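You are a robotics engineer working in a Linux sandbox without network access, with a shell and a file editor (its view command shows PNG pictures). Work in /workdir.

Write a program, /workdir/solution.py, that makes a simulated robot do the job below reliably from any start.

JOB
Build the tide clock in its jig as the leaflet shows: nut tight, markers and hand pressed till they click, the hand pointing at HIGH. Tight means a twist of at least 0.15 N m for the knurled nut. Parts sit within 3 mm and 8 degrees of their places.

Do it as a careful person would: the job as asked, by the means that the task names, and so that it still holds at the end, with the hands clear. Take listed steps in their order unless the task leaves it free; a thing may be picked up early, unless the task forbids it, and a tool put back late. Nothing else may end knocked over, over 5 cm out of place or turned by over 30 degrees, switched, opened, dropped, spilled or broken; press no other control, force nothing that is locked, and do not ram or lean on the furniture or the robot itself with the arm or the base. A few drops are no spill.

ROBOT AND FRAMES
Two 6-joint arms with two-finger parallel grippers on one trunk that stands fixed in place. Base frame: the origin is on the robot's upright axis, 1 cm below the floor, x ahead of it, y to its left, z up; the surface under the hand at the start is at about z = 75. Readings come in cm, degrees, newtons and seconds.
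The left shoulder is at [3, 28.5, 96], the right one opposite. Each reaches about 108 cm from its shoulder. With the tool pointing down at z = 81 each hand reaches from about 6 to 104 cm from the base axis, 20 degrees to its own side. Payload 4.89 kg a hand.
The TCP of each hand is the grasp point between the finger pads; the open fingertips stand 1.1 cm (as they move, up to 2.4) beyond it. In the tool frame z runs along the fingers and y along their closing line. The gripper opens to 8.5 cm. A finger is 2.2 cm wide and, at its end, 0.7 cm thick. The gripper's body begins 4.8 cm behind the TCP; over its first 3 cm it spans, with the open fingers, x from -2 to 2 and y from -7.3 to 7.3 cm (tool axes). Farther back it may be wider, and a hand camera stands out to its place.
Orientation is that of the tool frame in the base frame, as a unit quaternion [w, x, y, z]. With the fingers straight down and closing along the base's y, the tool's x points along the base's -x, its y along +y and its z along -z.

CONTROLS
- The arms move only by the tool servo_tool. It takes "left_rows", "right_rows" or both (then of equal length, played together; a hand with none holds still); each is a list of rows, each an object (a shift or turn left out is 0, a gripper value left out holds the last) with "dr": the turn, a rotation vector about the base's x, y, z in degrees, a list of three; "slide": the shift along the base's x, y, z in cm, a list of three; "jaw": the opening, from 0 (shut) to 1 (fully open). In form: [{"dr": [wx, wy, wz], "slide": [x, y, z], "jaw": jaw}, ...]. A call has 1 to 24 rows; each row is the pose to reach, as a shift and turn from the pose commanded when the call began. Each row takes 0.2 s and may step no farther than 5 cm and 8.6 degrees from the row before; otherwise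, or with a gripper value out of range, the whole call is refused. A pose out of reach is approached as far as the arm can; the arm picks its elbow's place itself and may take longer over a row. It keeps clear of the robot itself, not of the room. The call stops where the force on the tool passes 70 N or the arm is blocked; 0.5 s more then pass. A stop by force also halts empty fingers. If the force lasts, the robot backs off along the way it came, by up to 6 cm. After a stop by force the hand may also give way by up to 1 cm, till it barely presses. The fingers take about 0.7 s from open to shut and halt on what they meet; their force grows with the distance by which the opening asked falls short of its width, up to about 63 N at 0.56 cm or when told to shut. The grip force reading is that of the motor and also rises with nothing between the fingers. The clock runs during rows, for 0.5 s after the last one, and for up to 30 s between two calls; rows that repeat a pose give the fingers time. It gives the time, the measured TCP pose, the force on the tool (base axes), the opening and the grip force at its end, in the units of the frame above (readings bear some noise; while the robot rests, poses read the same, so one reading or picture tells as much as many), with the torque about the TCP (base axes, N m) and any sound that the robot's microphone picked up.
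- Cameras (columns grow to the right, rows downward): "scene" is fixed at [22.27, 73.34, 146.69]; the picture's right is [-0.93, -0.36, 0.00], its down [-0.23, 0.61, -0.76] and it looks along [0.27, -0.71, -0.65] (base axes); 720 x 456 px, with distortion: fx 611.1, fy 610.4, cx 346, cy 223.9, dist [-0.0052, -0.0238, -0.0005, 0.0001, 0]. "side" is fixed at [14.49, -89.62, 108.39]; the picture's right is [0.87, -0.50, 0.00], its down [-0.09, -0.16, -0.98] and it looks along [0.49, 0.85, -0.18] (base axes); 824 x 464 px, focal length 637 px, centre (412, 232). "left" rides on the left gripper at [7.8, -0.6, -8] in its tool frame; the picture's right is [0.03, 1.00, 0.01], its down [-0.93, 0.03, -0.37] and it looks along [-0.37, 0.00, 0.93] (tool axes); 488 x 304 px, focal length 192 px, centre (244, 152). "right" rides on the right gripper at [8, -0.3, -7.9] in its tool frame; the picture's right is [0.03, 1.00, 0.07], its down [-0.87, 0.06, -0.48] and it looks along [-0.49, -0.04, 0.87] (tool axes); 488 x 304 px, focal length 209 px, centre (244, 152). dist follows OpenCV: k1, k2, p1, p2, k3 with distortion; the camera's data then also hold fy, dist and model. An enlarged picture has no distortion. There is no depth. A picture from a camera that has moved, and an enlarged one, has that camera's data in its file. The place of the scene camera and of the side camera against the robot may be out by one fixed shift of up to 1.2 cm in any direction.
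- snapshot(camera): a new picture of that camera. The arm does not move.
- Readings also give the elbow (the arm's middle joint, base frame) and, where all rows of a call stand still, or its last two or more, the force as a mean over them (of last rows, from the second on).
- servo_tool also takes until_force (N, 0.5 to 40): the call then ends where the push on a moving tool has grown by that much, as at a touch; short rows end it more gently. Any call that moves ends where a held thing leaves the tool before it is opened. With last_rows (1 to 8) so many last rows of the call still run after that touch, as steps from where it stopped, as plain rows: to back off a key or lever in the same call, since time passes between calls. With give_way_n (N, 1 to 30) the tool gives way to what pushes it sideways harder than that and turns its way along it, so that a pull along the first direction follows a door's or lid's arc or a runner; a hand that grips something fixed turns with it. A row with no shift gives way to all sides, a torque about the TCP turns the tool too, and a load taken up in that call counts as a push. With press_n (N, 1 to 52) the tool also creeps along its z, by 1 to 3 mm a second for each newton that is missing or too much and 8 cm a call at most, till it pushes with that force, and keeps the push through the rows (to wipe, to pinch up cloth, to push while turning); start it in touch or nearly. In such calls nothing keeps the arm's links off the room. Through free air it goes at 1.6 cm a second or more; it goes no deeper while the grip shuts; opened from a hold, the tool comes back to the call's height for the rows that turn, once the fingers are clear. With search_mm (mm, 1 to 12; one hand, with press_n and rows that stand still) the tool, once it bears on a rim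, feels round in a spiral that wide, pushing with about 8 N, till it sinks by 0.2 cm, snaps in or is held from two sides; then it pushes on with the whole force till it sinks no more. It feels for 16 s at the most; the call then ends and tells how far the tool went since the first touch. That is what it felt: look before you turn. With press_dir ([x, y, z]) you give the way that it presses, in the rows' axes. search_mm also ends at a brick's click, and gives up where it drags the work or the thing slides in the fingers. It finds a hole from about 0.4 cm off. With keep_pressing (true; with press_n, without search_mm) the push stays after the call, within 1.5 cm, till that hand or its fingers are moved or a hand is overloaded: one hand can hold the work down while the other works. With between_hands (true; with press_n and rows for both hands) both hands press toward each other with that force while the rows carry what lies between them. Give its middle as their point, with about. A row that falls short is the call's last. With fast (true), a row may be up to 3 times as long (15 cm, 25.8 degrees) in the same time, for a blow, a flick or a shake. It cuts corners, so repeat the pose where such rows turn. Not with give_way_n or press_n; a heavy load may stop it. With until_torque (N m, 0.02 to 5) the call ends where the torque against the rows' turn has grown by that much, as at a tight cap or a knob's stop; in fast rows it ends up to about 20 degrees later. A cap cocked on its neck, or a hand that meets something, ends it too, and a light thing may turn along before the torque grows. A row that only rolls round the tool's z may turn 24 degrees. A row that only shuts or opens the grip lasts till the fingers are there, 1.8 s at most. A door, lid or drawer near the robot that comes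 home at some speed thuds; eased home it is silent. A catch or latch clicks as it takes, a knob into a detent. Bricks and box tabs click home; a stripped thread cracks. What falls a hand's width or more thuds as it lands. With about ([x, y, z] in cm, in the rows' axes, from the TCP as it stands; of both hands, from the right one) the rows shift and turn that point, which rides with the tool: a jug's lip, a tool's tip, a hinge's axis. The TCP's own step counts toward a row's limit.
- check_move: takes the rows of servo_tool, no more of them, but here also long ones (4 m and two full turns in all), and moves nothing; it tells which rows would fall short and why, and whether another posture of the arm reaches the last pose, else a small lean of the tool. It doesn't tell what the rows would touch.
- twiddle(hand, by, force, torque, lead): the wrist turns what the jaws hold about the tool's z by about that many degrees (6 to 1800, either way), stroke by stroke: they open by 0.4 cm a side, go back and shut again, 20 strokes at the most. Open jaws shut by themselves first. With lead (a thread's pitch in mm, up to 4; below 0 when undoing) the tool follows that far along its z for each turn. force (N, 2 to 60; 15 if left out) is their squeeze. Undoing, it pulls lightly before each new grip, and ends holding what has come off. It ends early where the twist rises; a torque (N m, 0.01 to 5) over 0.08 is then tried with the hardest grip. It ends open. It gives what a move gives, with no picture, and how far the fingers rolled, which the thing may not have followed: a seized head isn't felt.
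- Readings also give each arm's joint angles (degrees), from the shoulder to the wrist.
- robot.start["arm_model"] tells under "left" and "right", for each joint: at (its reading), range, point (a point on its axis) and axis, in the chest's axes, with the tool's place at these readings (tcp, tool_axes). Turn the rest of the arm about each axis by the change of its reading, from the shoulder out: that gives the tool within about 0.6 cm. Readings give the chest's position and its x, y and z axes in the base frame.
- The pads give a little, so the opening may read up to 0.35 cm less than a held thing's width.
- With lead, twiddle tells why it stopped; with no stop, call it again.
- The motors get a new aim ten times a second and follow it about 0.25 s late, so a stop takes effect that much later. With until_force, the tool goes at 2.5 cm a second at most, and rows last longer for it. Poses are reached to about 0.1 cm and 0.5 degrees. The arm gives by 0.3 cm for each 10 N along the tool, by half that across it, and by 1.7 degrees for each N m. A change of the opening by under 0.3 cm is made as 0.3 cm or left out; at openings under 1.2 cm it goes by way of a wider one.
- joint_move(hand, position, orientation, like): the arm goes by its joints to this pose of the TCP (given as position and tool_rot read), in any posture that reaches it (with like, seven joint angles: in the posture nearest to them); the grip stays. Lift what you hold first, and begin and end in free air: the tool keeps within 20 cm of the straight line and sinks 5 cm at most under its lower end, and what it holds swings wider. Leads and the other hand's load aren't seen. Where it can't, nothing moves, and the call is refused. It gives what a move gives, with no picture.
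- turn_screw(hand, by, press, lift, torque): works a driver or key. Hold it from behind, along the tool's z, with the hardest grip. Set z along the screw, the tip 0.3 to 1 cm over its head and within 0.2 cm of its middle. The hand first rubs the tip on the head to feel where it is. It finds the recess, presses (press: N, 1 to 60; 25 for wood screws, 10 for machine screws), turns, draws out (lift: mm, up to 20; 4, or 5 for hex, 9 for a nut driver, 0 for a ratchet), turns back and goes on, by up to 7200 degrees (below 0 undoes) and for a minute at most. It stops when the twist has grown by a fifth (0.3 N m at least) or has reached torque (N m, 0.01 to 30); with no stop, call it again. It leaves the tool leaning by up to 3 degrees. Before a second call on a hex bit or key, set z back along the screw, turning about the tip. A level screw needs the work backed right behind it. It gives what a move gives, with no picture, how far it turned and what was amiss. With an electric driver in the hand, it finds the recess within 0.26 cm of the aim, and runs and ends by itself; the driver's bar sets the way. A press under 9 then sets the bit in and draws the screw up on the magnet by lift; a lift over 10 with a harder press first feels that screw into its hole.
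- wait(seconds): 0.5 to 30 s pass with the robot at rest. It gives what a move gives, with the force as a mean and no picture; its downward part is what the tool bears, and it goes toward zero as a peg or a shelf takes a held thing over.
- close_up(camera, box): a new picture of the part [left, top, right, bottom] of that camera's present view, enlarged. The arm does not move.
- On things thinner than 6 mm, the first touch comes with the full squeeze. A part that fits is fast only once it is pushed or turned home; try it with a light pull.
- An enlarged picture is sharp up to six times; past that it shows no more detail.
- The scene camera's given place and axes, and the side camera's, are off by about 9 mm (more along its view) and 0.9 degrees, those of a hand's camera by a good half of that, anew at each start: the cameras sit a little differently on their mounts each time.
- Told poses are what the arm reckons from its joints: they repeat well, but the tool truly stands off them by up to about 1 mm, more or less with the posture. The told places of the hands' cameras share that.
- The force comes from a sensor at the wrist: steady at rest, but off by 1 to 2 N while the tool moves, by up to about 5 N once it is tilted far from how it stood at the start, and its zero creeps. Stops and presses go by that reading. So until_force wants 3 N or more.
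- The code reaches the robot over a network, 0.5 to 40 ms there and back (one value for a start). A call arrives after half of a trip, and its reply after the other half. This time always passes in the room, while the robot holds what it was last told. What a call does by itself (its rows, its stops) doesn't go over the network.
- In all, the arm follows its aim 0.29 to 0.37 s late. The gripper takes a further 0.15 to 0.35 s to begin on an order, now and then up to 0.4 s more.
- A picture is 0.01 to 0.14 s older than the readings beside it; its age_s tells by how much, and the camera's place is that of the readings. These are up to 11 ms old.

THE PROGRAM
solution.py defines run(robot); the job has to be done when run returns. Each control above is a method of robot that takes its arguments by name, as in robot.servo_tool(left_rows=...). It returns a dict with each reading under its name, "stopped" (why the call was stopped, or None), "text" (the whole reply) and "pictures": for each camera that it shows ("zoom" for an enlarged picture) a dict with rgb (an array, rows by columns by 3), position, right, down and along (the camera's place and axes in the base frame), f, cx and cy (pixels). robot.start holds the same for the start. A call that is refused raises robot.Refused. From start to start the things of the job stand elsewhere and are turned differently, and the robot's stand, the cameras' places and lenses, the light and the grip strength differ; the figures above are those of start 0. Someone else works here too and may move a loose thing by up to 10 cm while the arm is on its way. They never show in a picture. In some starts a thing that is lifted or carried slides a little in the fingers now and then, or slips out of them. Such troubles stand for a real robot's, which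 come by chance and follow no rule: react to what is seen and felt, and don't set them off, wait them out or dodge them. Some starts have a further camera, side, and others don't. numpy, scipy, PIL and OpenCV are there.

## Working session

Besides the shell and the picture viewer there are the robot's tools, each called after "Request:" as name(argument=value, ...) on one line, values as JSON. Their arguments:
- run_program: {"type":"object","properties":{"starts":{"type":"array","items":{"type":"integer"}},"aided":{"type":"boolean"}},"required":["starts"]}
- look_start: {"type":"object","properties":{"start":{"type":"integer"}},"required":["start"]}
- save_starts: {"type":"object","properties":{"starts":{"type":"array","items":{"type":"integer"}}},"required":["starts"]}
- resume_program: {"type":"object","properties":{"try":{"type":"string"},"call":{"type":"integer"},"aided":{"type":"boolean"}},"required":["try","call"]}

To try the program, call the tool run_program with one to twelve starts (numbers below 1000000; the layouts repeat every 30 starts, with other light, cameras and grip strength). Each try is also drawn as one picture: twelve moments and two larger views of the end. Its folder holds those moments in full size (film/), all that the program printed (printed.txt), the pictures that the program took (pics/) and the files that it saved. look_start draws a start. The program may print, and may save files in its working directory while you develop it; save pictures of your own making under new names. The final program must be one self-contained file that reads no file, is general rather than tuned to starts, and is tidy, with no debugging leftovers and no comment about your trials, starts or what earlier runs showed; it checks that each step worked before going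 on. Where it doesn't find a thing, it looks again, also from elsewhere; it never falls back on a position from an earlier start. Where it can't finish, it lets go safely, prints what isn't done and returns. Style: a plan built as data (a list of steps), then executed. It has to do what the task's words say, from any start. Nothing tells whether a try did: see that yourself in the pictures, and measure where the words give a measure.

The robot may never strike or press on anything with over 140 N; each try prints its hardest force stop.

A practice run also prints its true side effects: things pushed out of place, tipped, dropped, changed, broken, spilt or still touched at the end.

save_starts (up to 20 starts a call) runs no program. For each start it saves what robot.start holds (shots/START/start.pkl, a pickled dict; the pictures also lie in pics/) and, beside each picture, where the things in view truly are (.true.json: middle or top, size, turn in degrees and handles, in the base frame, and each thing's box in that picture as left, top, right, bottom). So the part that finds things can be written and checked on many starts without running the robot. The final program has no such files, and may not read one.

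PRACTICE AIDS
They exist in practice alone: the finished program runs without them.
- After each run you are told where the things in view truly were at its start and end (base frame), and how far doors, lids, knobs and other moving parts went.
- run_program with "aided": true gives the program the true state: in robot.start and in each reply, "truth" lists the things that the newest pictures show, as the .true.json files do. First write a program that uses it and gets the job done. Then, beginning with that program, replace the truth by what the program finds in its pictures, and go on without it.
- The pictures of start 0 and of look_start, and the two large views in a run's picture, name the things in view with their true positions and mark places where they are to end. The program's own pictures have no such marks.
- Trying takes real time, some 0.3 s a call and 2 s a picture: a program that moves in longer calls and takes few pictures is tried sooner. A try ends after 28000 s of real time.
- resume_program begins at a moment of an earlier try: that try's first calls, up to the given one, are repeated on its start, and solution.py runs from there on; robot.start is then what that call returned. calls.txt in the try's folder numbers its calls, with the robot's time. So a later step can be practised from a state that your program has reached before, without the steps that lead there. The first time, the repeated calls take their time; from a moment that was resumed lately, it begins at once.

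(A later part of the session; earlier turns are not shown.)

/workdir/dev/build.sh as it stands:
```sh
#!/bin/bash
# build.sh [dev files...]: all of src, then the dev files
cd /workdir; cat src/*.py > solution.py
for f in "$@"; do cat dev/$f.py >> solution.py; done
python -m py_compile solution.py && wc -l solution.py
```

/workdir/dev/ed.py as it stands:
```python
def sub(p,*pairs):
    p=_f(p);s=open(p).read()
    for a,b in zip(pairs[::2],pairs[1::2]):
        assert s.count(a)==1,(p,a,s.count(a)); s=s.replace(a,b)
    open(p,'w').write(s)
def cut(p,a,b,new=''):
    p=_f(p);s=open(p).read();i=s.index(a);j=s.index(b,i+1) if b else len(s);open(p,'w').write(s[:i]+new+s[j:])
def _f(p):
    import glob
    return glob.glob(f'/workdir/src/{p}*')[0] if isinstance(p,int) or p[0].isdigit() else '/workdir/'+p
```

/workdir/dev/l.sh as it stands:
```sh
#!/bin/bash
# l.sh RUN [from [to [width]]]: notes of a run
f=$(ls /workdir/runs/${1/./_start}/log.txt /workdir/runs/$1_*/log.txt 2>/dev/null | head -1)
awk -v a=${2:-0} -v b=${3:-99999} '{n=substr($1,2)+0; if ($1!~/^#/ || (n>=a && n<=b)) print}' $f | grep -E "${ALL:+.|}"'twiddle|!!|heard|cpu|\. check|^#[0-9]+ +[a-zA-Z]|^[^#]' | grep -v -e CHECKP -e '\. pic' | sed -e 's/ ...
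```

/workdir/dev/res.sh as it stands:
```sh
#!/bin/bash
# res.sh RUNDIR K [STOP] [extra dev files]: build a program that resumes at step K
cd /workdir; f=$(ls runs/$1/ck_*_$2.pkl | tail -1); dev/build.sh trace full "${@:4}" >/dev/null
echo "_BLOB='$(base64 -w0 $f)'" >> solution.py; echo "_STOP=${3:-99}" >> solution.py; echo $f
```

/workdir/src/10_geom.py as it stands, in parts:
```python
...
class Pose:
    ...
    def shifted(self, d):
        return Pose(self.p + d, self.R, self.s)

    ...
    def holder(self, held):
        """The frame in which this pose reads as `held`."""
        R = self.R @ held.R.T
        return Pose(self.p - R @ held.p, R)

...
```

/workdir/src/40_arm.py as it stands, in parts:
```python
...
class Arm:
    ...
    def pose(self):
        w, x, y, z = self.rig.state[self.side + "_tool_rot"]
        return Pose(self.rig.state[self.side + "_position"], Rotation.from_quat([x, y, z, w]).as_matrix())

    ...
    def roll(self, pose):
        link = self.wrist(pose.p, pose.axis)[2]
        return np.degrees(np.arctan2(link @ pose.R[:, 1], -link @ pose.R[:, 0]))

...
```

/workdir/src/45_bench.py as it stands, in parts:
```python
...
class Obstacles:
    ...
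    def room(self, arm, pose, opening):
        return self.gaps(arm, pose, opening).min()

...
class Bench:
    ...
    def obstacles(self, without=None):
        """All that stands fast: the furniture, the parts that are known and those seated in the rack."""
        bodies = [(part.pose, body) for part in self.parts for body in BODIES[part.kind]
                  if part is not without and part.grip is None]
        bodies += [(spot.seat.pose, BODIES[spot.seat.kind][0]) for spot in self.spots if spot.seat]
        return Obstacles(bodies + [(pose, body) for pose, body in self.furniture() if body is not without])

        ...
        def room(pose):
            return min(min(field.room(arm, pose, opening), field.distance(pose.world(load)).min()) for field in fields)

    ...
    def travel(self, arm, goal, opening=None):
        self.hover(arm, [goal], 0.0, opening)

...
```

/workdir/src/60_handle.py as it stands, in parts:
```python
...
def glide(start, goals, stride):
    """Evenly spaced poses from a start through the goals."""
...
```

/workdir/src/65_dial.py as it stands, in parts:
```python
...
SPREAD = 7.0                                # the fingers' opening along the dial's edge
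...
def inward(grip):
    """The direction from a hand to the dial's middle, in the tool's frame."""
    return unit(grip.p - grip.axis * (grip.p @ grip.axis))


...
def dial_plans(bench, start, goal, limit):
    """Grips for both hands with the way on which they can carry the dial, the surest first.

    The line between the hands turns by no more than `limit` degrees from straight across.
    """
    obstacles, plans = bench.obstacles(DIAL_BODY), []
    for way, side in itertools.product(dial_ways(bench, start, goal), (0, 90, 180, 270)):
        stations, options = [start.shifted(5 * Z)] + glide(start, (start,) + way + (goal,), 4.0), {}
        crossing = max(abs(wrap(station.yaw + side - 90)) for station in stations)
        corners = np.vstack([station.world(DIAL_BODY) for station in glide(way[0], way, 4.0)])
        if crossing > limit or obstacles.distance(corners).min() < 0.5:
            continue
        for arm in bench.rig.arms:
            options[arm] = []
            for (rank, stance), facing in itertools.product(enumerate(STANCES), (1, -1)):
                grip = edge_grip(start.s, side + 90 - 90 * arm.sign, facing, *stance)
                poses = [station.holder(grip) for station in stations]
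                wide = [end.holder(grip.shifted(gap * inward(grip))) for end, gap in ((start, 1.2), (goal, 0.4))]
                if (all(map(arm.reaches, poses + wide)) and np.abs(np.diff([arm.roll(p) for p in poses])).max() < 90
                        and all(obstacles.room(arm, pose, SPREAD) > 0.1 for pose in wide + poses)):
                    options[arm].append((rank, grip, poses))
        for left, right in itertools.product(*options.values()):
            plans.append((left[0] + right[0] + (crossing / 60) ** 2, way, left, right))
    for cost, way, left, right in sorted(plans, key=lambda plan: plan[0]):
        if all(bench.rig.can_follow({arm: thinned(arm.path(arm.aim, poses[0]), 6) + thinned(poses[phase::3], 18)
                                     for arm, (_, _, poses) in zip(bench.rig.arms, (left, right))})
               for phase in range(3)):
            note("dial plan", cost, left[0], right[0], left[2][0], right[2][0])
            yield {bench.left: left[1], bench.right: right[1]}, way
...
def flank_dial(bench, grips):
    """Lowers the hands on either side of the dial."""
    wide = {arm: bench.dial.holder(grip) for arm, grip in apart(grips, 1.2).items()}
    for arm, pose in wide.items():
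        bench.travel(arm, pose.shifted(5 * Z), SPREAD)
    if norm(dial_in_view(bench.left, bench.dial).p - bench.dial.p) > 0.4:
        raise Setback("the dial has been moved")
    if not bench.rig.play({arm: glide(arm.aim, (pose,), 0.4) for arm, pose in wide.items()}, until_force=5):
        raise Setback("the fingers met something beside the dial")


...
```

```bash
cd /workdir && grep -H "\. check" runs/02*/log.txt | sed 's/runs.//;s/.log.txt//' | sed -E 's/row [0-9, ]+\(/(/' | cut -c1-200 | head -50
```

```text
020_start32:#82   . check left hand would fall short: (row 19: joint 6 at its end (1 is at the shoulder); short by 0.4 cm and 49.0 degrees; another posture of the arm reaches the last pose)
020_start32:#83   . check left hand would fall short: (row 19: joint 6 at its end (1 is at the shoulder); short by 0.2 cm and 50.0 degrees; another posture of the arm reaches the last pose)
020_start32:#84   . check left hand would fall short: (row 18: joint 6 at its end (1 is at the shoulder); short by 0.3 cm and 41.0 degrees; another posture of the arm reaches the last pose)
020_start32:#85   . check left hand would fall short: (row 18: joint 6 at its end (1 is at the shoulder); short by 0.4 cm and 49.0 degrees; another posture of the arm reaches the last pose)
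020_start32:#426   . check right hand would fall short: (row 18: joint 6 at its end (1 is at the shoulder); short by 0.2 cm and 77.0 degrees; another posture of the arm reaches the last pose)
020_start32:#427   . check right hand would fall short: (row 17: joint 6 at its end (1 is at the shoulder); short by 0.2 cm and 77.0 degrees; another posture of the arm reaches the last pose)
020_start32:#428   . check right hand would fall short: (row 17: joint 6 at its end (1 is at the shoulder); short by 0.1 cm and 78.0 degrees; another posture of the arm reaches the last pose)
020_start32:#429   . check right hand would fall short: (row 17: joint 6 at its end (1 is at the shoulder); short by 0.2 cm and 69.0 degrees; another posture of the arm reaches the last pose)
020_start33:#650   . check right hand would fall short: (row 22: joint 6 at its end (1 is at the shoulder); short by 1.8 cm and 215.0 degrees; another posture of the arm reaches the last pose)
020_start33:#651   . check right hand would fall short: (row 22: joint 6 at its end (1 is at the shoulder); short by 1.8 cm and 215.0 degrees; another posture of the arm reaches the last pose)
020_start33:#652   . check right hand would fall short: (row 22: joint 6 at its end (1 is at the shoulder); short by 1.8 cm and 215.0 degrees; another posture of the arm reaches the last pose)
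020_start33:#653   . check right hand would fall short: (row 21: joint 6 at its end (1 is at the shoulder); short by 3.5 cm and 213.0 degrees; another posture of the arm reaches the last pose)
020_start34:#631   . check right hand would fall short: (row 21: joint 6 at its end (1 is at the shoulder); short by 0.5 cm and 84.0 degrees; another posture of the arm reaches the last pose)
020_start34:#632   . check right hand would fall short: (row 21: joint 6 at its end (1 is at the shoulder); short by 0.7 cm and 77.0 degrees; another posture of the arm reaches the last pose)
020_start34:#633   . check right hand would fall short: (row 21: joint 6 at its end (1 is at the shoulder); short by 0.7 cm and 77.0 degrees; another posture of the arm reaches the last pose)
020_start34:#634   . check right hand would fall short: (row 20: joint 6 at its end (1 is at the shoulder); short by 0.5 cm and 84.0 degrees; another posture of the arm reaches the last pose)
020_start35:#415   . check left hand would fall short: (row 21: the arm would meet the other arm; short by 3.0 cm and 7.0 degrees; no clear posture reaches the last pose from here; it does with the to
020_start35:#416   . check left hand would fall short: (row 20: the arm would meet the other arm; short by 2.3 cm and 5.0 degrees; no clear posture reaches the last pose from here; it does with the to
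020_start35:#417   . check left hand would fall short: (row 19: the arm would meet the other arm; short by 1.3 cm and 3.0 degrees; no clear posture reaches the last pose from here; it does with the to
020_start35:#418   . check left hand would fall short: (row 20: the arm would meet the other arm; short by 1.9 cm and 0.0 degrees; no clear posture reaches the last pose from here; it does with the to
020_start35:#474   . check left hand would fall short: (row 19: the arm would meet the other arm; short by 0.4 cm and 1.0 degrees; no clear posture reaches the last pose from here; it does with the to
020_start35:#475   . check left hand would fall short: (row 20: the arm would meet the other arm; short by 2.6 cm and 6.0 degrees; no clear posture reaches the last pose from here; it does with the to
020_start35:#476   . check left hand would fall short: (row 19: the arm would meet the other arm; short by 1.2 cm and 2.0 degrees; no clear posture reaches the last pose from here; it does with the to
020_start35:#477   . check left hand would fall short: (row 20: the arm would meet the other arm; short by 3.4 cm and 0.0 degrees; no clear posture reaches the last pose from here; it does with the to
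020_start35:#515   . check left hand would fall short: (row 21: the arm would meet the other arm; short by 2.9 cm and 6.0 degrees; no clear posture reaches the last pose from here; it does with the to
020_start35:#516   . check left hand would fall short: (row 20: the arm would meet the other arm; short by 2.1 cm and 5.0 degrees; no clear posture reaches the last pose from here; it does with the to
020_start35:#517   . check left hand would fall short: (row 19: the arm would meet the other arm; short by 1.3 cm and 3.0 degrees; no clear posture reaches the last pose from here; it does with the to
020_start35:#518   . check left hand would fall short: (row 20: the arm would meet the other arm; short by 1.5 cm and 0.0 degrees; no clear posture reaches the last pose from here; it does with the to
020_start36:#86   . check left hand would fall short: (row 11: the arm would meet the other arm; short by 2.9 cm and 10.0 degrees; another posture of the arm reaches the last pose) right hand would fa
020_start36:#87   . check left hand would fall short: (row 5: joint 6 at its end (1 is at the shoulder); short by 0.4 cm and 46.0 degrees; another posture of the arm reaches the last pose) right hand 
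020_start36:#88   . check left hand would fall short: (row 20: the arm would meet the other arm; short by 2.7 cm and 9.0 degrees; another posture of the arm reaches the last pose) right hand would fal
022_start49:#201   . check left hand would fall short: (row 23: the arm would meet the other arm; short by 0.7 cm and 0.0 degrees; another posture of the arm reaches the last pose)
022_start49:#202   . check left hand would fall short: (row 17: the arm would meet the other arm; short by 0.4 cm and 0.0 degrees; another posture of the arm reaches the last pose)
022_start49:#203   . check left hand would fall short: (row 17: the arm would meet the other arm; short by 0.7 cm and 0.0 degrees; another posture of the arm reaches the last pose)
022_start49:#204   . check left hand would fall short: (row 16: the arm would meet the other arm; short by 3.6 cm and 1.0 degrees; another posture of the arm reaches the last pose)
025_start43:#109   . check left hand would fall short: (row 7: the arm would meet the robot's body; short by 0.5 cm and 0.0 degrees; another posture of the arm reaches the last pose)
025_start43:#111   . check left hand would fall short: (row 7: the arm would meet the robot's body; short by 0.5 cm and 0.0 degrees; another posture of the arm reaches the last pose)
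025_start43:#113   . check left hand would fall short: (row 7: the arm would meet the robot's body; short by 0.5 cm and 0.0 degrees; another posture of the arm reaches the last pose)
025_start43:#115   . check left hand would fall short: (row 7: the arm would meet the robot's body; short by 0.5 cm and 0.0 degrees; another posture of the arm reaches the last pose)
025_start43:#117   . check left hand would fall short: (row 7: the arm would meet the robot's body; short by 0.5 cm and 0.0 degrees; another posture of the arm reaches the last pose)
025_start43:#119   . check left hand would fall short: (row 7: the arm would meet the robot's body; short by 0.5 cm and 0.0 degrees; another posture of the arm reaches the last pose)
025_start43:#121   . check left hand would fall short: (row 7: the arm would meet the robot's body; short by 0.5 cm and 0.0 degrees; another posture of the arm reaches the last pose)
025_start43:#123   . check left hand would fall short: (row 7: the arm would meet the robot's body; short by 0.5 cm and 0.0 degrees; another posture of the arm reaches the last pose)
025_start52:#294   . check left hand would fall short: (row 19: the arm would meet the other arm; short by 2.7 cm and 2.0 degrees; no clear posture reaches the last pose from here; it does with the to
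025_start52:#295   . check left hand would fall short: (row 17: the arm would meet the other arm; short by 1.3 cm and 0.0 degrees; no clear posture reaches the last pose from here; it does wit
025_start52:#296   . check left hand would fall short: (row 18: the arm would meet the other arm; short by 1.5 cm and 0.0 degrees; no clear posture reaches the last pose from here; it does with th
025_start52:#297   . check left hand would fall short: (row 19: the arm would meet the other arm; short by 1.2 cm and 0.0 degrees; no clear posture reaches the last pose from here; it does with the to
025_start52:#299   . check left hand would fall short: (row 17: the arm would meet the other arm; short by 1.1 cm and 1.0 degrees; no clear posture reaches the last pose from here; it does wit
025_start52:#300   . check left hand would fall short: (row 15: the arm would meet the other arm; short by 1.9 cm and 2.0 degrees; no clear posture reaches the last pose from here; it 
025_start52:#301   . check left hand would fall short: (row 14: the arm would meet the other arm; short by 1.2 cm and 1.0 degrees; no clear posture reaches the last pose from here;
```

```bash
cd /workdir/dev && python - <<'E'
from ed import *
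sub(65,'''[start.shifted(5 * Z)] + glide(start, (start,) + way + (goal,), 4.0), {}''','''glide(start, (start,) + way + (goal,), 4.0), {}''',
'''                poses = [station.holder(grip) for station in stations]
                wide = [end.holder(grip.shifted(gap * inward(grip))) for end, gap in ((start, 1.2), (goal, 0.4))]
                if (all(map(arm.reaches, poses + wide)) and np.abs(np.diff([arm.roll(p) for p in poses])).max() < 90
                        and all(obstacles.room(arm, pose, SPREAD) > 0.1 for pose in wide + poses)):
''','''                first, last = (end.holder(grip.shifted(gap * inward(grip))) for end, gap in ((start, 1.2), (goal, 0.4)))
                poses = [first.shifted(4 * Z), first] + [station.holder(grip) for station in stations] + [last]
                if (all(map(arm.reaches, poses)) and np.abs(np.diff([arm.roll(pose) for pose in poses])).max() < 90
                        and all(obstacles.room(arm, pose, SPREAD) > 0.1 for pose in poses)):
''','bench.travel(arm, pose.shifted(5 * Z), SPREAD)','bench.travel(arm, pose.shifted(4 * Z), SPREAD)')
E
cd .. && dev/res.sh 025_start57 1 99 a2
```

```text
runs/025_start57/ck_83_1.pkl
```

Request:
resume_program(try="025_start57", call=83)

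```text
start 57: the program ran to its end; ended at 1061 s after 581 calls; force stops 0; side effects: none; picture: runs/028_start57/film.png
truly, at the start (base frame, cm): clock movement middle [69.9, 29.2, 76.2], turned -24.0 degrees; tide dial middle [84.7, 36.0, 78.7], turned -170.0 degrees; dial washer middle [75.9, -13.3, 75.3], turned 160.0 degrees; sea glass marker middle [79.3, -27.1, 75.5], turned 51.0 degrees; sea glass marker middle [66.5, -6.3, 74.6], turned -132.0 degrees; sea glass marker middle [88.6, -28.5, 75.5], turned -16.0 degrees; sea glass marker middle [85.3, -18.9, 75.5], turned 132.0 degrees; sea glass marker middle [89.2, -24.1, 75.5], turned -115.0 degrees; sea glass marker middle [88.3, -5.6, 74.6], turned 13.0 degrees; sea glass marker middle [83.9, -27.8, 75.5], turned 101.0 degrees; sea glass marker middle [89.9, -19.6, 75.5], turned 139.0 degrees; sea glass marker middle [77.9, -5.4, 74.6], turned -155.0 degrees; sea glass marker middle [84.6, -23.4, 75.5], turned 24.0 degrees; sea glass marker middle [74.8, -19.0, 75.0], turned 56.0 degrees; sea glass marker middle [80.6, -18.2, 75.5], turned -141.0 degrees; knurled nut middle [61.4, -2.6, 74.2], turned 129.0 degrees
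truly, at the end (base frame, cm): clock movement middle [81.2, 6.8, 77.5], turned -93.0 degrees; tide dial middle [80.0, 6.9, 77.2], turned -92.0 degrees; dial washer middle [80.0, 6.9, 77.9], turned 172.0 degrees; sea glass marker middle [87.0, 6.6, 78.0], turned 78.0 degrees; sea glass marker middle [76.2, 0.9, 78.0], turned -152.0 degrees; sea glass marker middle [85.9, 3.1, 78.0], turned 87.0 degrees; sea glass marker middle [80.2, 13.9, 78.0], turned 160.0 degrees; sea glass marker middle [83.3, 0.7, 78.0], turned -117.0 degrees; sea glass marker middle [73.8, 3.6, 78.0], turned -111.0 degrees; sea glass marker middle [72.9, 7.2, 78.0], turned 129.0 degrees; sea glass marker middle [76.7, 13.1, 78.0], turned 167.0 degrees; sea glass marker middle [83.7, 12.8, 78.0], turned 178.0 degrees; sea glass marker middle [79.7, -0.1, 78.0], turned 7.0 degrees; sea glass marker middle [86.2, 10.2, 78.0], turned -152.0 degrees; sea glass marker middle [74.0, 10.6, 78.0], turned -113.0 degrees; knurled nut middle [80.0, 6.9, 78.5], turned 38.0 degrees
DONE
```

```bash
cd /workdir && ALL=1 dev/l.sh 028.57 | sed -n '14,200p' | sed '/STEP look over/q' | sed -E 's/T\[[^]]*\]//g; s/ w[0-9.]+ g[0-9.]+//g' | cut -c1-170; cat src/35_parts.py
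```

```text
#100 dial off <[ 1.62 28.94 1.51] yaw-77.6 tilt0.0>
#101 . check right hand would fall short: row 6 (row 6: the arm would meet the other arm; short by 8.9 cm and 4.0 degrees; another posture of the arm reaches the last pos
#102 . check left hand would fall short: row 6 (row 6: the arm would meet the other arm; short by 0.9 cm and 3.0 degrees; another posture of the arm reaches the last pose
#105 dial plan 15.778 8 6 <[94.12 37.76 83.04] yaw-170.0 tilt170.0> <[70.89 33.67 82.89] axis10 tilt140.0>
#107 . t124.2 L[94.12 37.77 83.02] F[0.1 0.6 0.1]  
#109 . t130.2 R[63.55 8.61 90.44] F[-0.6 -0.6 0.2]  
#110 . t132.5 R[70.96 33.62 82.88] F[-0.8 -1.3 -0.2]  
#111 dial in view [ 0.01 -0.05 0.06] [-0.19 -0.11 -0.05] 0.966
#112 . t136.1 {'until_force': 5} L[94.08 37.75 79.03] F[0.3 0.4 0.9]  R[70.87 33.68 78.89] F[-0.9 -1.3 0.5]  
#113 . t137.8 L[93.01 37.55 79.05] F[2.3 1.4 0.4]  R[72. 33.85 78.87] F[-2.9 -1.7 -0.7]  
#113 squeeze 2.088
#114 . t139.1 L[92.95 37.61 79.09] F[ 8.4 1.9 -0.3]  R[72. 33.9 78.9] F[-9.1 -2.9 -0.7]  
#114 squeeze 8.291
#115 . t140.2 L[92.95 37.7 79.12] F[11.2 3.3 -0.3]  R[71.98 33.99 78.87] F[-11.5 -4. -1. ]  
#115 squeeze 11.063
#116 . t142.0 L[92.94 37.65 82.73] F[10.9 3.8 -1. ]  R[71.98 34.01 82.46] F[-11.3 -4.1 -1.6]  
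#116 squeeze 10.861
#117 . t146.7 L[88.25 29.23 82.68] F[ 7.7 7.8 -0.4]  R[74.23 13.07 82.46] F[-9.1 -8.2 -0.9]  
#117 squeeze 10.805
#118 . t151.4 L[80.49 17.22 82.62] F[2.3 9.1 0.1]  R[79.59 -4.16 82.54] F[-3.1 -8.5 -1.7]  
#118 squeeze 8.154
#119 . t152.4 L[80.51 17.27 82.62] F[ 2. 11.5 0. ]  R[79.64 -4.11 82.52] F[ -2.9 -11.1 -1.9]  
#119 squeeze 10.632
#120 dial in view [0.2 0.1 0.09] [-0.08 -0.54 0.46] 0.972
#121 . t155.2 L[80.37 17.22 80.97] F[ 2.4 11.7 -0.3]  R[79.31 -4.17 80.91] F[ -2.3 -11.7 -1.6]  
#122 . t156.8 L[80.38 17.17 80.32] F[ 1.4 10.7 0.2]  R[79.29 -4.23 80.24] F[ -1.8 -10.9 -1.6]  
#123 . t158.1 L[80.41 17.19 80.02] F[ 1.8 11.5 0.1]  R[79.31 -4.21 79.9 ] F[ -2.1 -12. -1.1]  
#124 . t159.3 L[80.39 17.15 79.64] F[ 2.4 10.9 0.2]  R[79.33 -4.24 79.53] F[ -2.6 -11.2 -1.1]  
#125 . t160.6 L[80.38 17.16 79.27] F[ 2.6 11.5 -0.1]  R[79.35 -4.2 79.14] F[ -2.8 -11.5 -1.4]  
#126 . t161.9 L[80.39 17.17 78.93] F[ 1.6 11.8 0. ]  R[79.26 -4.21 78.77] F[ -2.2 -11.6 -1.2]  
#127 . t163.1 L[80.39 17.16 78.59] F[ 2.1 10.9 -0.4]  R[79.31 -4.21 78.44] F[ -2.1 -11.5 -1.6]  
#128 . t164.4 L[80.39 17.14 78.23] F[ 2.1 13. 0.5]  R[79.3 -4.22 78.11] F[ -2.4 -13. -1.8]  
#129 . t165.6 L[80.42 17.13 77.91] F[ 1.8 11.2 0.2]  R[79.31 -4.26 77.79] F[ -1.8 -11. -1.5]  
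#130 . t166.9 L[80.37 17.17 77.56] F[ 2.7 11.6 -0.1]  R[79.31 -4.24 77.35] F[ -2.6 -11.6 -1.2]  
#131 . t168.2 L[80.39 17.14 77.45] F[ 1.3 10.8 3.5]  R[79.32 -4.23 77.34] F[ -3. -10.5 4.5]  
#132 . t169.2 L[80.34 17.16 77.44] F[ 3. 10.8 3.7]  R[79.33 -4.22 77.34] F[ -2.4 -11.9 4.5]  
#132 felt [0. 0. 0.] [-0.04 0.01 0. ] -0.054 -0.230 [ 0.5 -1.1 10.1]
#133 . t172.9 L[80.24 17.58 83.23] F[ 0.4 -0.4 -0.5]  R[79.18 -4.6 83.03] F[-1. 0. -0.7]  
#135 . t178.0 R[ 39.97 -70.01 114.01] F[-0.2 0.7 -0.4]  
#137 . t180.0 L[78.01 15.89 87.94] F[-0.1 1.2 0.6]  
#140 . t183.0 L[80.11 7.58 91.52] F[ 0.4 -0.5 -0.2]  
#141 dial measured left <[79.9 6.89 77.8 ] yaw-2.4 tilt0.2> 0.978
#141 dial off <[-0.09 -0.03 0.09] yaw-0.0 tilt0.0>
#141 STEP look over the small parts
# ---------------------------------------------------------------- finding the small parts


class Spot:
    """Something small on the bench; it has a name once it has been made out."""

    def __init__(self, p, shade, strength, name=None):
        self.p, self.tint, self.strength = p, shade, strength
        self.name, self.seat, self.vain_looks = name, None, 0

    def doubt(self, name):
        """How unlikely it is to be the part of this name; a marker may show by its stem alone."""
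        if self.name:
            return -1.0 if self.name == name else np.inf
        off = unlikeness(self.tint, name)
        if "marker" in name:
            off = min(off, 0.9 + unlikeness(self.tint, "stem"))
        return off + 8 * max(0.0, 0.36 - self.strength) + 0.7 * self.vain_looks


class Part:
    """A part of the kit; while it is held, `grip` is its pose in the tool's frame.

    Once it has been brought over its `seat`, `clicks` is the count of those heard until then.
    """

    def __init__(self, kind, pose, colour=None):
        self.kind, self.pose, self.colour = kind, pose, colour
        self.grip = self.seat = self.clicks = None
        self.fitted = False

    @property
    def name(self):
        return " ".join(filter(None, (self.colour, self.kind)))

    @property
    def middle(self):
        return self.pose.world(MIDDLES[self.kind])


def marker_outline(view, pose):
    head, stem = silhouette(view, pose, [HEAD, STEM], 3.0)
    if pose.local(view.camera.p)[2] < 0:
        stem = path_edge(view, pose, hull_of(view, pose, STEM), 3.0)
    return [head, stem]


def head_outline(view, pose):
    return silhouette(view, pose, [HEAD], 3.0)


def nut_outline(view, pose):
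    top = NUT_THICK - 0.03 if pose.local(view.camera.p)[2] > 0 else 0.03
    return silhouette(view, pose, [NUT], 9.0) + [path_edge(view, pose, ring(radius, top), 3.0)
                                                 for radius in (HOLE - 0.02, NUT_RADIUS - 0.02)]


def washer_outline(view, pose):
    return [path_edge(view, pose, ring(radius, WASHER_THICK - 0.03), 3.0) for radius in (HOLE, WASHER_RADIUS)]


def hand_outline(view, pose):
    return silhouette(view, pose, BODIES["hand"], 3.0)


def movement_outline(view, pose):
    return silhouette(view, pose, [CASE, HANGER, THREAD])[:2] + silhouette(view, pose, [THREAD, SPINDLE])


OUTLINES = {"marker": marker_outline, "nut": nut_outline, "washer": washer_outline, "hand": hand_outline,
            "movement": movement_outline}


def fit_part(views, kind, pose, spread, reaches, outline=None):
    """Flat parts show best as they are; those with deep shadows show best by their hue."""
    layer = "hues" if kind in ("marker", "movement") else "smooth"
    return fit(views, pose, outline or OUTLINES[kind], spread, reaches, layer, kind in ("marker", "nut", "washer"))


def disc_mean(image, radius):
    disc = cv2.getStructuringElement(cv2.MORPH_ELLIPSE, (2 * radius + 1, 2 * radius + 1))
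    return cv2.filter2D(image, -1, disc / disc.sum())


def spots_in(view, middle, half):
    """The patches of a small part's size that differ from their surroundings, on the level of a point."""
    cell = 0.1
    steps = np.arange(-half - 2.0, half + 2.0, cell)
    image, valid = view.flat(Pose(middle), steps, steps)
    core, fine = (np.dstack([tint(mean) - view.white, 0.3 * np.log(mean.mean(-1) + 4)]).astype(np.float32)
                  for mean in (disc_mean(image, 7), disc_mean(image, 2)))
    around = ring(15, 0, 12)[:, :2].round().astype(int)
    gaps = [norm(core - np.roll(fine, shift, (0, 1)), axis=-1) for shift in around]
    rough = cv2.GaussianBlur(np.sort(gaps, 0)[1:5].mean(0), (0, 0), 2.5)
    inner = ndimage.minimum_filter(valid, 21) & (np.abs(steps) < half) & (np.abs(steps) < half)[:, None]
    nearby = np.argwhere(np.ones((13, 13))) - 6
    spots = []
    peaks = (rough == ndimage.maximum_filter(rough, 15)) & (rough > 0.1)
    peaks[len(steps) // 2, len(steps) // 2] = True
    for peak in np.argwhere(peaks & inner):
        centres = (peak + nearby)[:, None, ::-1]
        outside = view.sample(centres + around, fine)
        inside = np.array([view.sample(centres + ring(radius, 0, 8)[:, :2], fine) for radius in (4.2, 7.2)])
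        gaps = np.sort(norm(inside[:, :, :, None] - outside[:, None], axis=-1), -1)[..., 1:5].mean(-1)
        strength = np.sort(gaps, -1)[..., :3].mean(-1)
        which, best = np.unravel_index(strength.argmax(), strength.shape)
        if strength.max() > 0.14:
            weights = np.maximum(strength[which] - 0.85 * strength.max(), 0)
            place = steps[0] + cell * (peak + np.average(nearby, 0, weights))
            spots.append(Spot(middle + [*place, 0], np.median(inside[which, best, :, :2], 0), strength.max()))
    return [spot for spot in spots if not any(same_spot(spot, other) and other.strength > spot.strength for other in spots)]


def same_spot(one, other, within=1.3):
    return norm((one.p - other.p)[:2]) < within and norm(one.tint - other.tint) < 0.25 + 0.45 * norm(one.tint)


def unlikeness(shade, name):
    """How far a tint is from that of a part; strong colours vary more, and mostly in depth."""
    usual = chroma(TINTS[name])
    off = (chroma(shade) - usual) * np.exp(-1j * np.angle(usual))
    leeway = np.where(off.real > 0, 0.4, 0.8) if abs(usual) > 0.2 else 1.0
    return np.hypot(leeway * off.real, off.imag) / (0.15 + 0.2 * abs(usual))


def marker_colour(shade):
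    return min((name for name in TINTS if "marker" in name), key=lambda name: unlikeness(shade, name)).split()[0]


def tint_at(view, points):
    return tint(view.sample(view.project(points)).mean(0)) - view.white


def pointer_heading(view, foot):
    """The direction in which it is reddest around the foot of the hand's hub."""
    ways = ring(1.0, 0.0, 180)
    shades = [tint_at(view, foot + 0.2 * Z + np.linspace(2.2, 4.6, 12)[:, None] * way) for way in ways]
    return heading(ways[np.argmax(np.array(shades) @ [1.0, 0.2])])


def postures(kind, view, middle):
    """The ways in which a part may be lying."""
    if kind == "hand":
        yaw = pointer_heading(view, middle - MIDDLES[kind])
        return [turn(Z * yaw) @ turn(X * roll) for roll in range(0, 360, 45)]
    tilts = {"marker": (0, 65, 90, 120, 180), "nut": (0, 90), "washer": (0,)}[kind]
    return [turn(Z * yaw) @ turn(Y * tilt) for tilt in tilts for yaw in range(0, 360, 30 if tilt % 180 else 360)]


def head_colour(view, pose):
    uv = view.project(pose.world(ring(0.6, 0.6, 16)))
    if pose.local(view.camera.p)[2] < 0:
        uv = uv[np.argsort(depth_in(view, pose, STEM, uv))[:8]]
    return marker_colour(tint(view.sample(uv).mean(0)) - view.white)


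def make_out(views, spot, scale):
    """The small part that a spot turns out to be in close views, or None."""
    sightings = [min((seen for seen in spots_in(view, spot.p, 1.8) if same_spot(spot, seen, 2.5)), default=spot,
                     key=lambda seen: norm(seen.p - spot.p) - 3 * seen.strength) for view in views]
    if all(seen is spot for seen in sightings):
        spot.strength = min(spot.strength, 0.2)
    middle = meeting_point(views, [seen.p for seen in sightings])
    shade = np.mean([seen.tint for seen in sightings], 0)
    coarse = [view.reduced(max(1, round(view.pixels_per_cm(middle) / 20))) for view in views]
    spread, fits = (0.3, 0.3, 0.3, 15, 15, 15, 0), []
    for piece in {name.split()[-1] for name in TINTS if unlikeness(shade, name) < 2.0}:
        kind, anchor = ("marker", -Z * STEM_LENGTH / 2) if piece == "stem" else (piece, MIDDLES[piece])
        for R in postures(kind, views[0], middle):
            pose, share = fit_part(coarse, kind, Pose(middle - scale * R @ anchor, R, scale), spread, (5, 3, 2))
            fits.append((evidence(coarse, pose, OUTLINES[kind], "hues") * share ** 0.5, kind, pose))
    if not fits:
        return None
    _, kind, pose = max(fits, key=lambda found: found[0])
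    pose, share = fit_part(views, kind, pose, spread, (5, 3, 2))
    lean = pose.tilt - 90 * round(pose.tilt / 90)
    level = pose.turned_about(MIDDLES[kind], turn(unit(np.cross(pose.axis, Z)) * lean) @ pose.R)
    level, level_share = fit_part(views, kind, level, (0.2, 0.2, 0.2, 0, 0, 5, 0), (6, 4, 3, 2))
    if abs(lean) < 20 and level_share > share - (0.15 if abs(lean) < 9 else 0.06):
        pose, share = level, level_share
    note("made out", kind, pose, share, shade)
    if share < 0.64 - 0.07 * spot.vain_looks:
        return None
    return Part(kind, pose, head_colour(views[0], pose) if kind == "marker" else None)
```

```bash
cd /workdir && grep -H "SETBACK" runs/02[1-8]*/log.txt | grep -v "smooth path\|start57" | sed 's/runs.//;s/.log.txt//;s/SETBACK//' | cut -c1-190; python - <<'E'
import glob,re,numpy as np
for f in sorted(glob.glob('runs/02[0-8]*/log.txt')):
    L=open(f).read().split('\n')
    for i,l in enumerate(L):
        if ' regauge ' in l:
            v=[float(x) for x in re.findall(r'-?\d+\.\d*',l)]
            if len(v)<12: continue
            if np.linalg.norm(v[:3])>0.3 or v[4]<0.62: 
                felt=[x for x in L[i:i+60] if ' felt ' in x][:1]
                print(f[5:16],re.sub(' +',' ',l)[:140],'|',re.sub(' +',' ',felt[0])[:60] if felt else '')
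E
```

```text
021_start38:#521  press the aqua marker in at 8 o'clock Setback('the fingers met something beside the aqua marker') fit_marker bring fetch take
021_start41:#682  press the hand on, pointing at HIGH Setback('the hand was not gripped') fit_hand bring fetch take
021_start41:#696  press the hand on, pointing at HIGH Setback('the hand was not gripped') fit_hand bring fetch take
021_start41:#743  press the hand on, pointing at HIGH Setback('the hand was not gripped') fit_hand bring fetch take
022_start41:#201  screw the nut tight Setback('the nut is no longer where it was') fit_nut bring fetch take
022_start42:#671  press the hand on, pointing at HIGH Setback('the hand is no longer where it was') fit_hand bring fetch take
022_start43:#26  stock Setback('the dial was not found') take_stock find_dial
022_start43:#48  stock Setback('the dial was not found') take_stock find_dial
022_start43:#70  stock Setback('the dial was not found') take_stock find_dial
022_start44:#47  stock Setback('the leaflet could not be read') take_stock read_leaflet
022_start44:#90  stock Setback('the leaflet could not be read') take_stock read_leaflet
022_start44:#133  stock Setback('the leaflet could not be read') take_stock read_leaflet
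022_start45:#729  press the hand on, pointing at HIGH Setback('the hand is no longer where it was') fit_hand bring fetch take
022_start45:#741  press the hand on, pointing at HIGH Setback('the hand is no longer where it was') fit_hand bring fetch take
022_start46:#597  press the hand on, pointing at HIGH Setback('the hand is no longer where it was') fit_hand bring fetch take
022_start47:#421  press the aqua marker in at 2 o'clock Setback('the aqua marker is no longer where it was') fit_marker bring fetch take
025_start56:#203  screw the nut tight Setback('a part was lost or stopped while it was carried') fit_nut bring fetch take carry
020_start32 #688 regauge hand [-0.02 -0.18 -0.02] 0.997 0.592 [-0. -0.13 -0. ] [-4.29 9.56 0.81] 0.855 | #694 felt [0. 0. 0.] [-0.05 0.03 0. ] 0.000 -0.250 [-2.3 1.7
020_start35 #315 regauge white marker [ 0.03 -0.02 0.03] 0.953 0.548 [ 0.07 -0.04 0.05] [ 1.88 -0.13 -2.78] 0.674 | #321 felt [0. 0. 0.] [0. 0. 0.] 0.074 -0.210 [-0.7 0.5 7. ]
021_start40 #348 regauge white marker [ 0.03 -0.02 0.02] 0.998 0.574 [ 0.03 -0.11 0.02] [ 6.35 -2.5 9.79] 0.565 | #352 felt [0. 0. 0.] [0. 0. 0.] 0.460 0.435 [ 0. -0.2 1.9]
022_start48 #642 regauge hand [-0.24 0.02 -0.18] 0.914 0.821 [-0.14 0.01 -0.1 ] [-24.23 14.06 -1.92] 0.907 | #650 felt [0. 0. 0.] [-0.13 0.03 0. ] -0.113 -0.250 [-1. 0.2
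022_start50 #671 regauge hand [0.03 0.16 0.03] 1.010 0.571 [-0.03 0.11 -0.01] [ 9.07 -7.3 1.57] 0.706 | #677 felt [0. 0. 0.] [-0.03 0.04 0. ] -0.005 -0.250 [-0.7 0.
025_start58 #410 regauge white marker [ 0.06 -0.02 0.05] 0.995 0.600 [0.05 0.01 0.04] [-1.82 -2.45 -2.33] 0.630 | #414 felt [0. 0. 0.] [0. 0. 0.] 0.448 0.419 [-0.1 -0.1 0.7]
```

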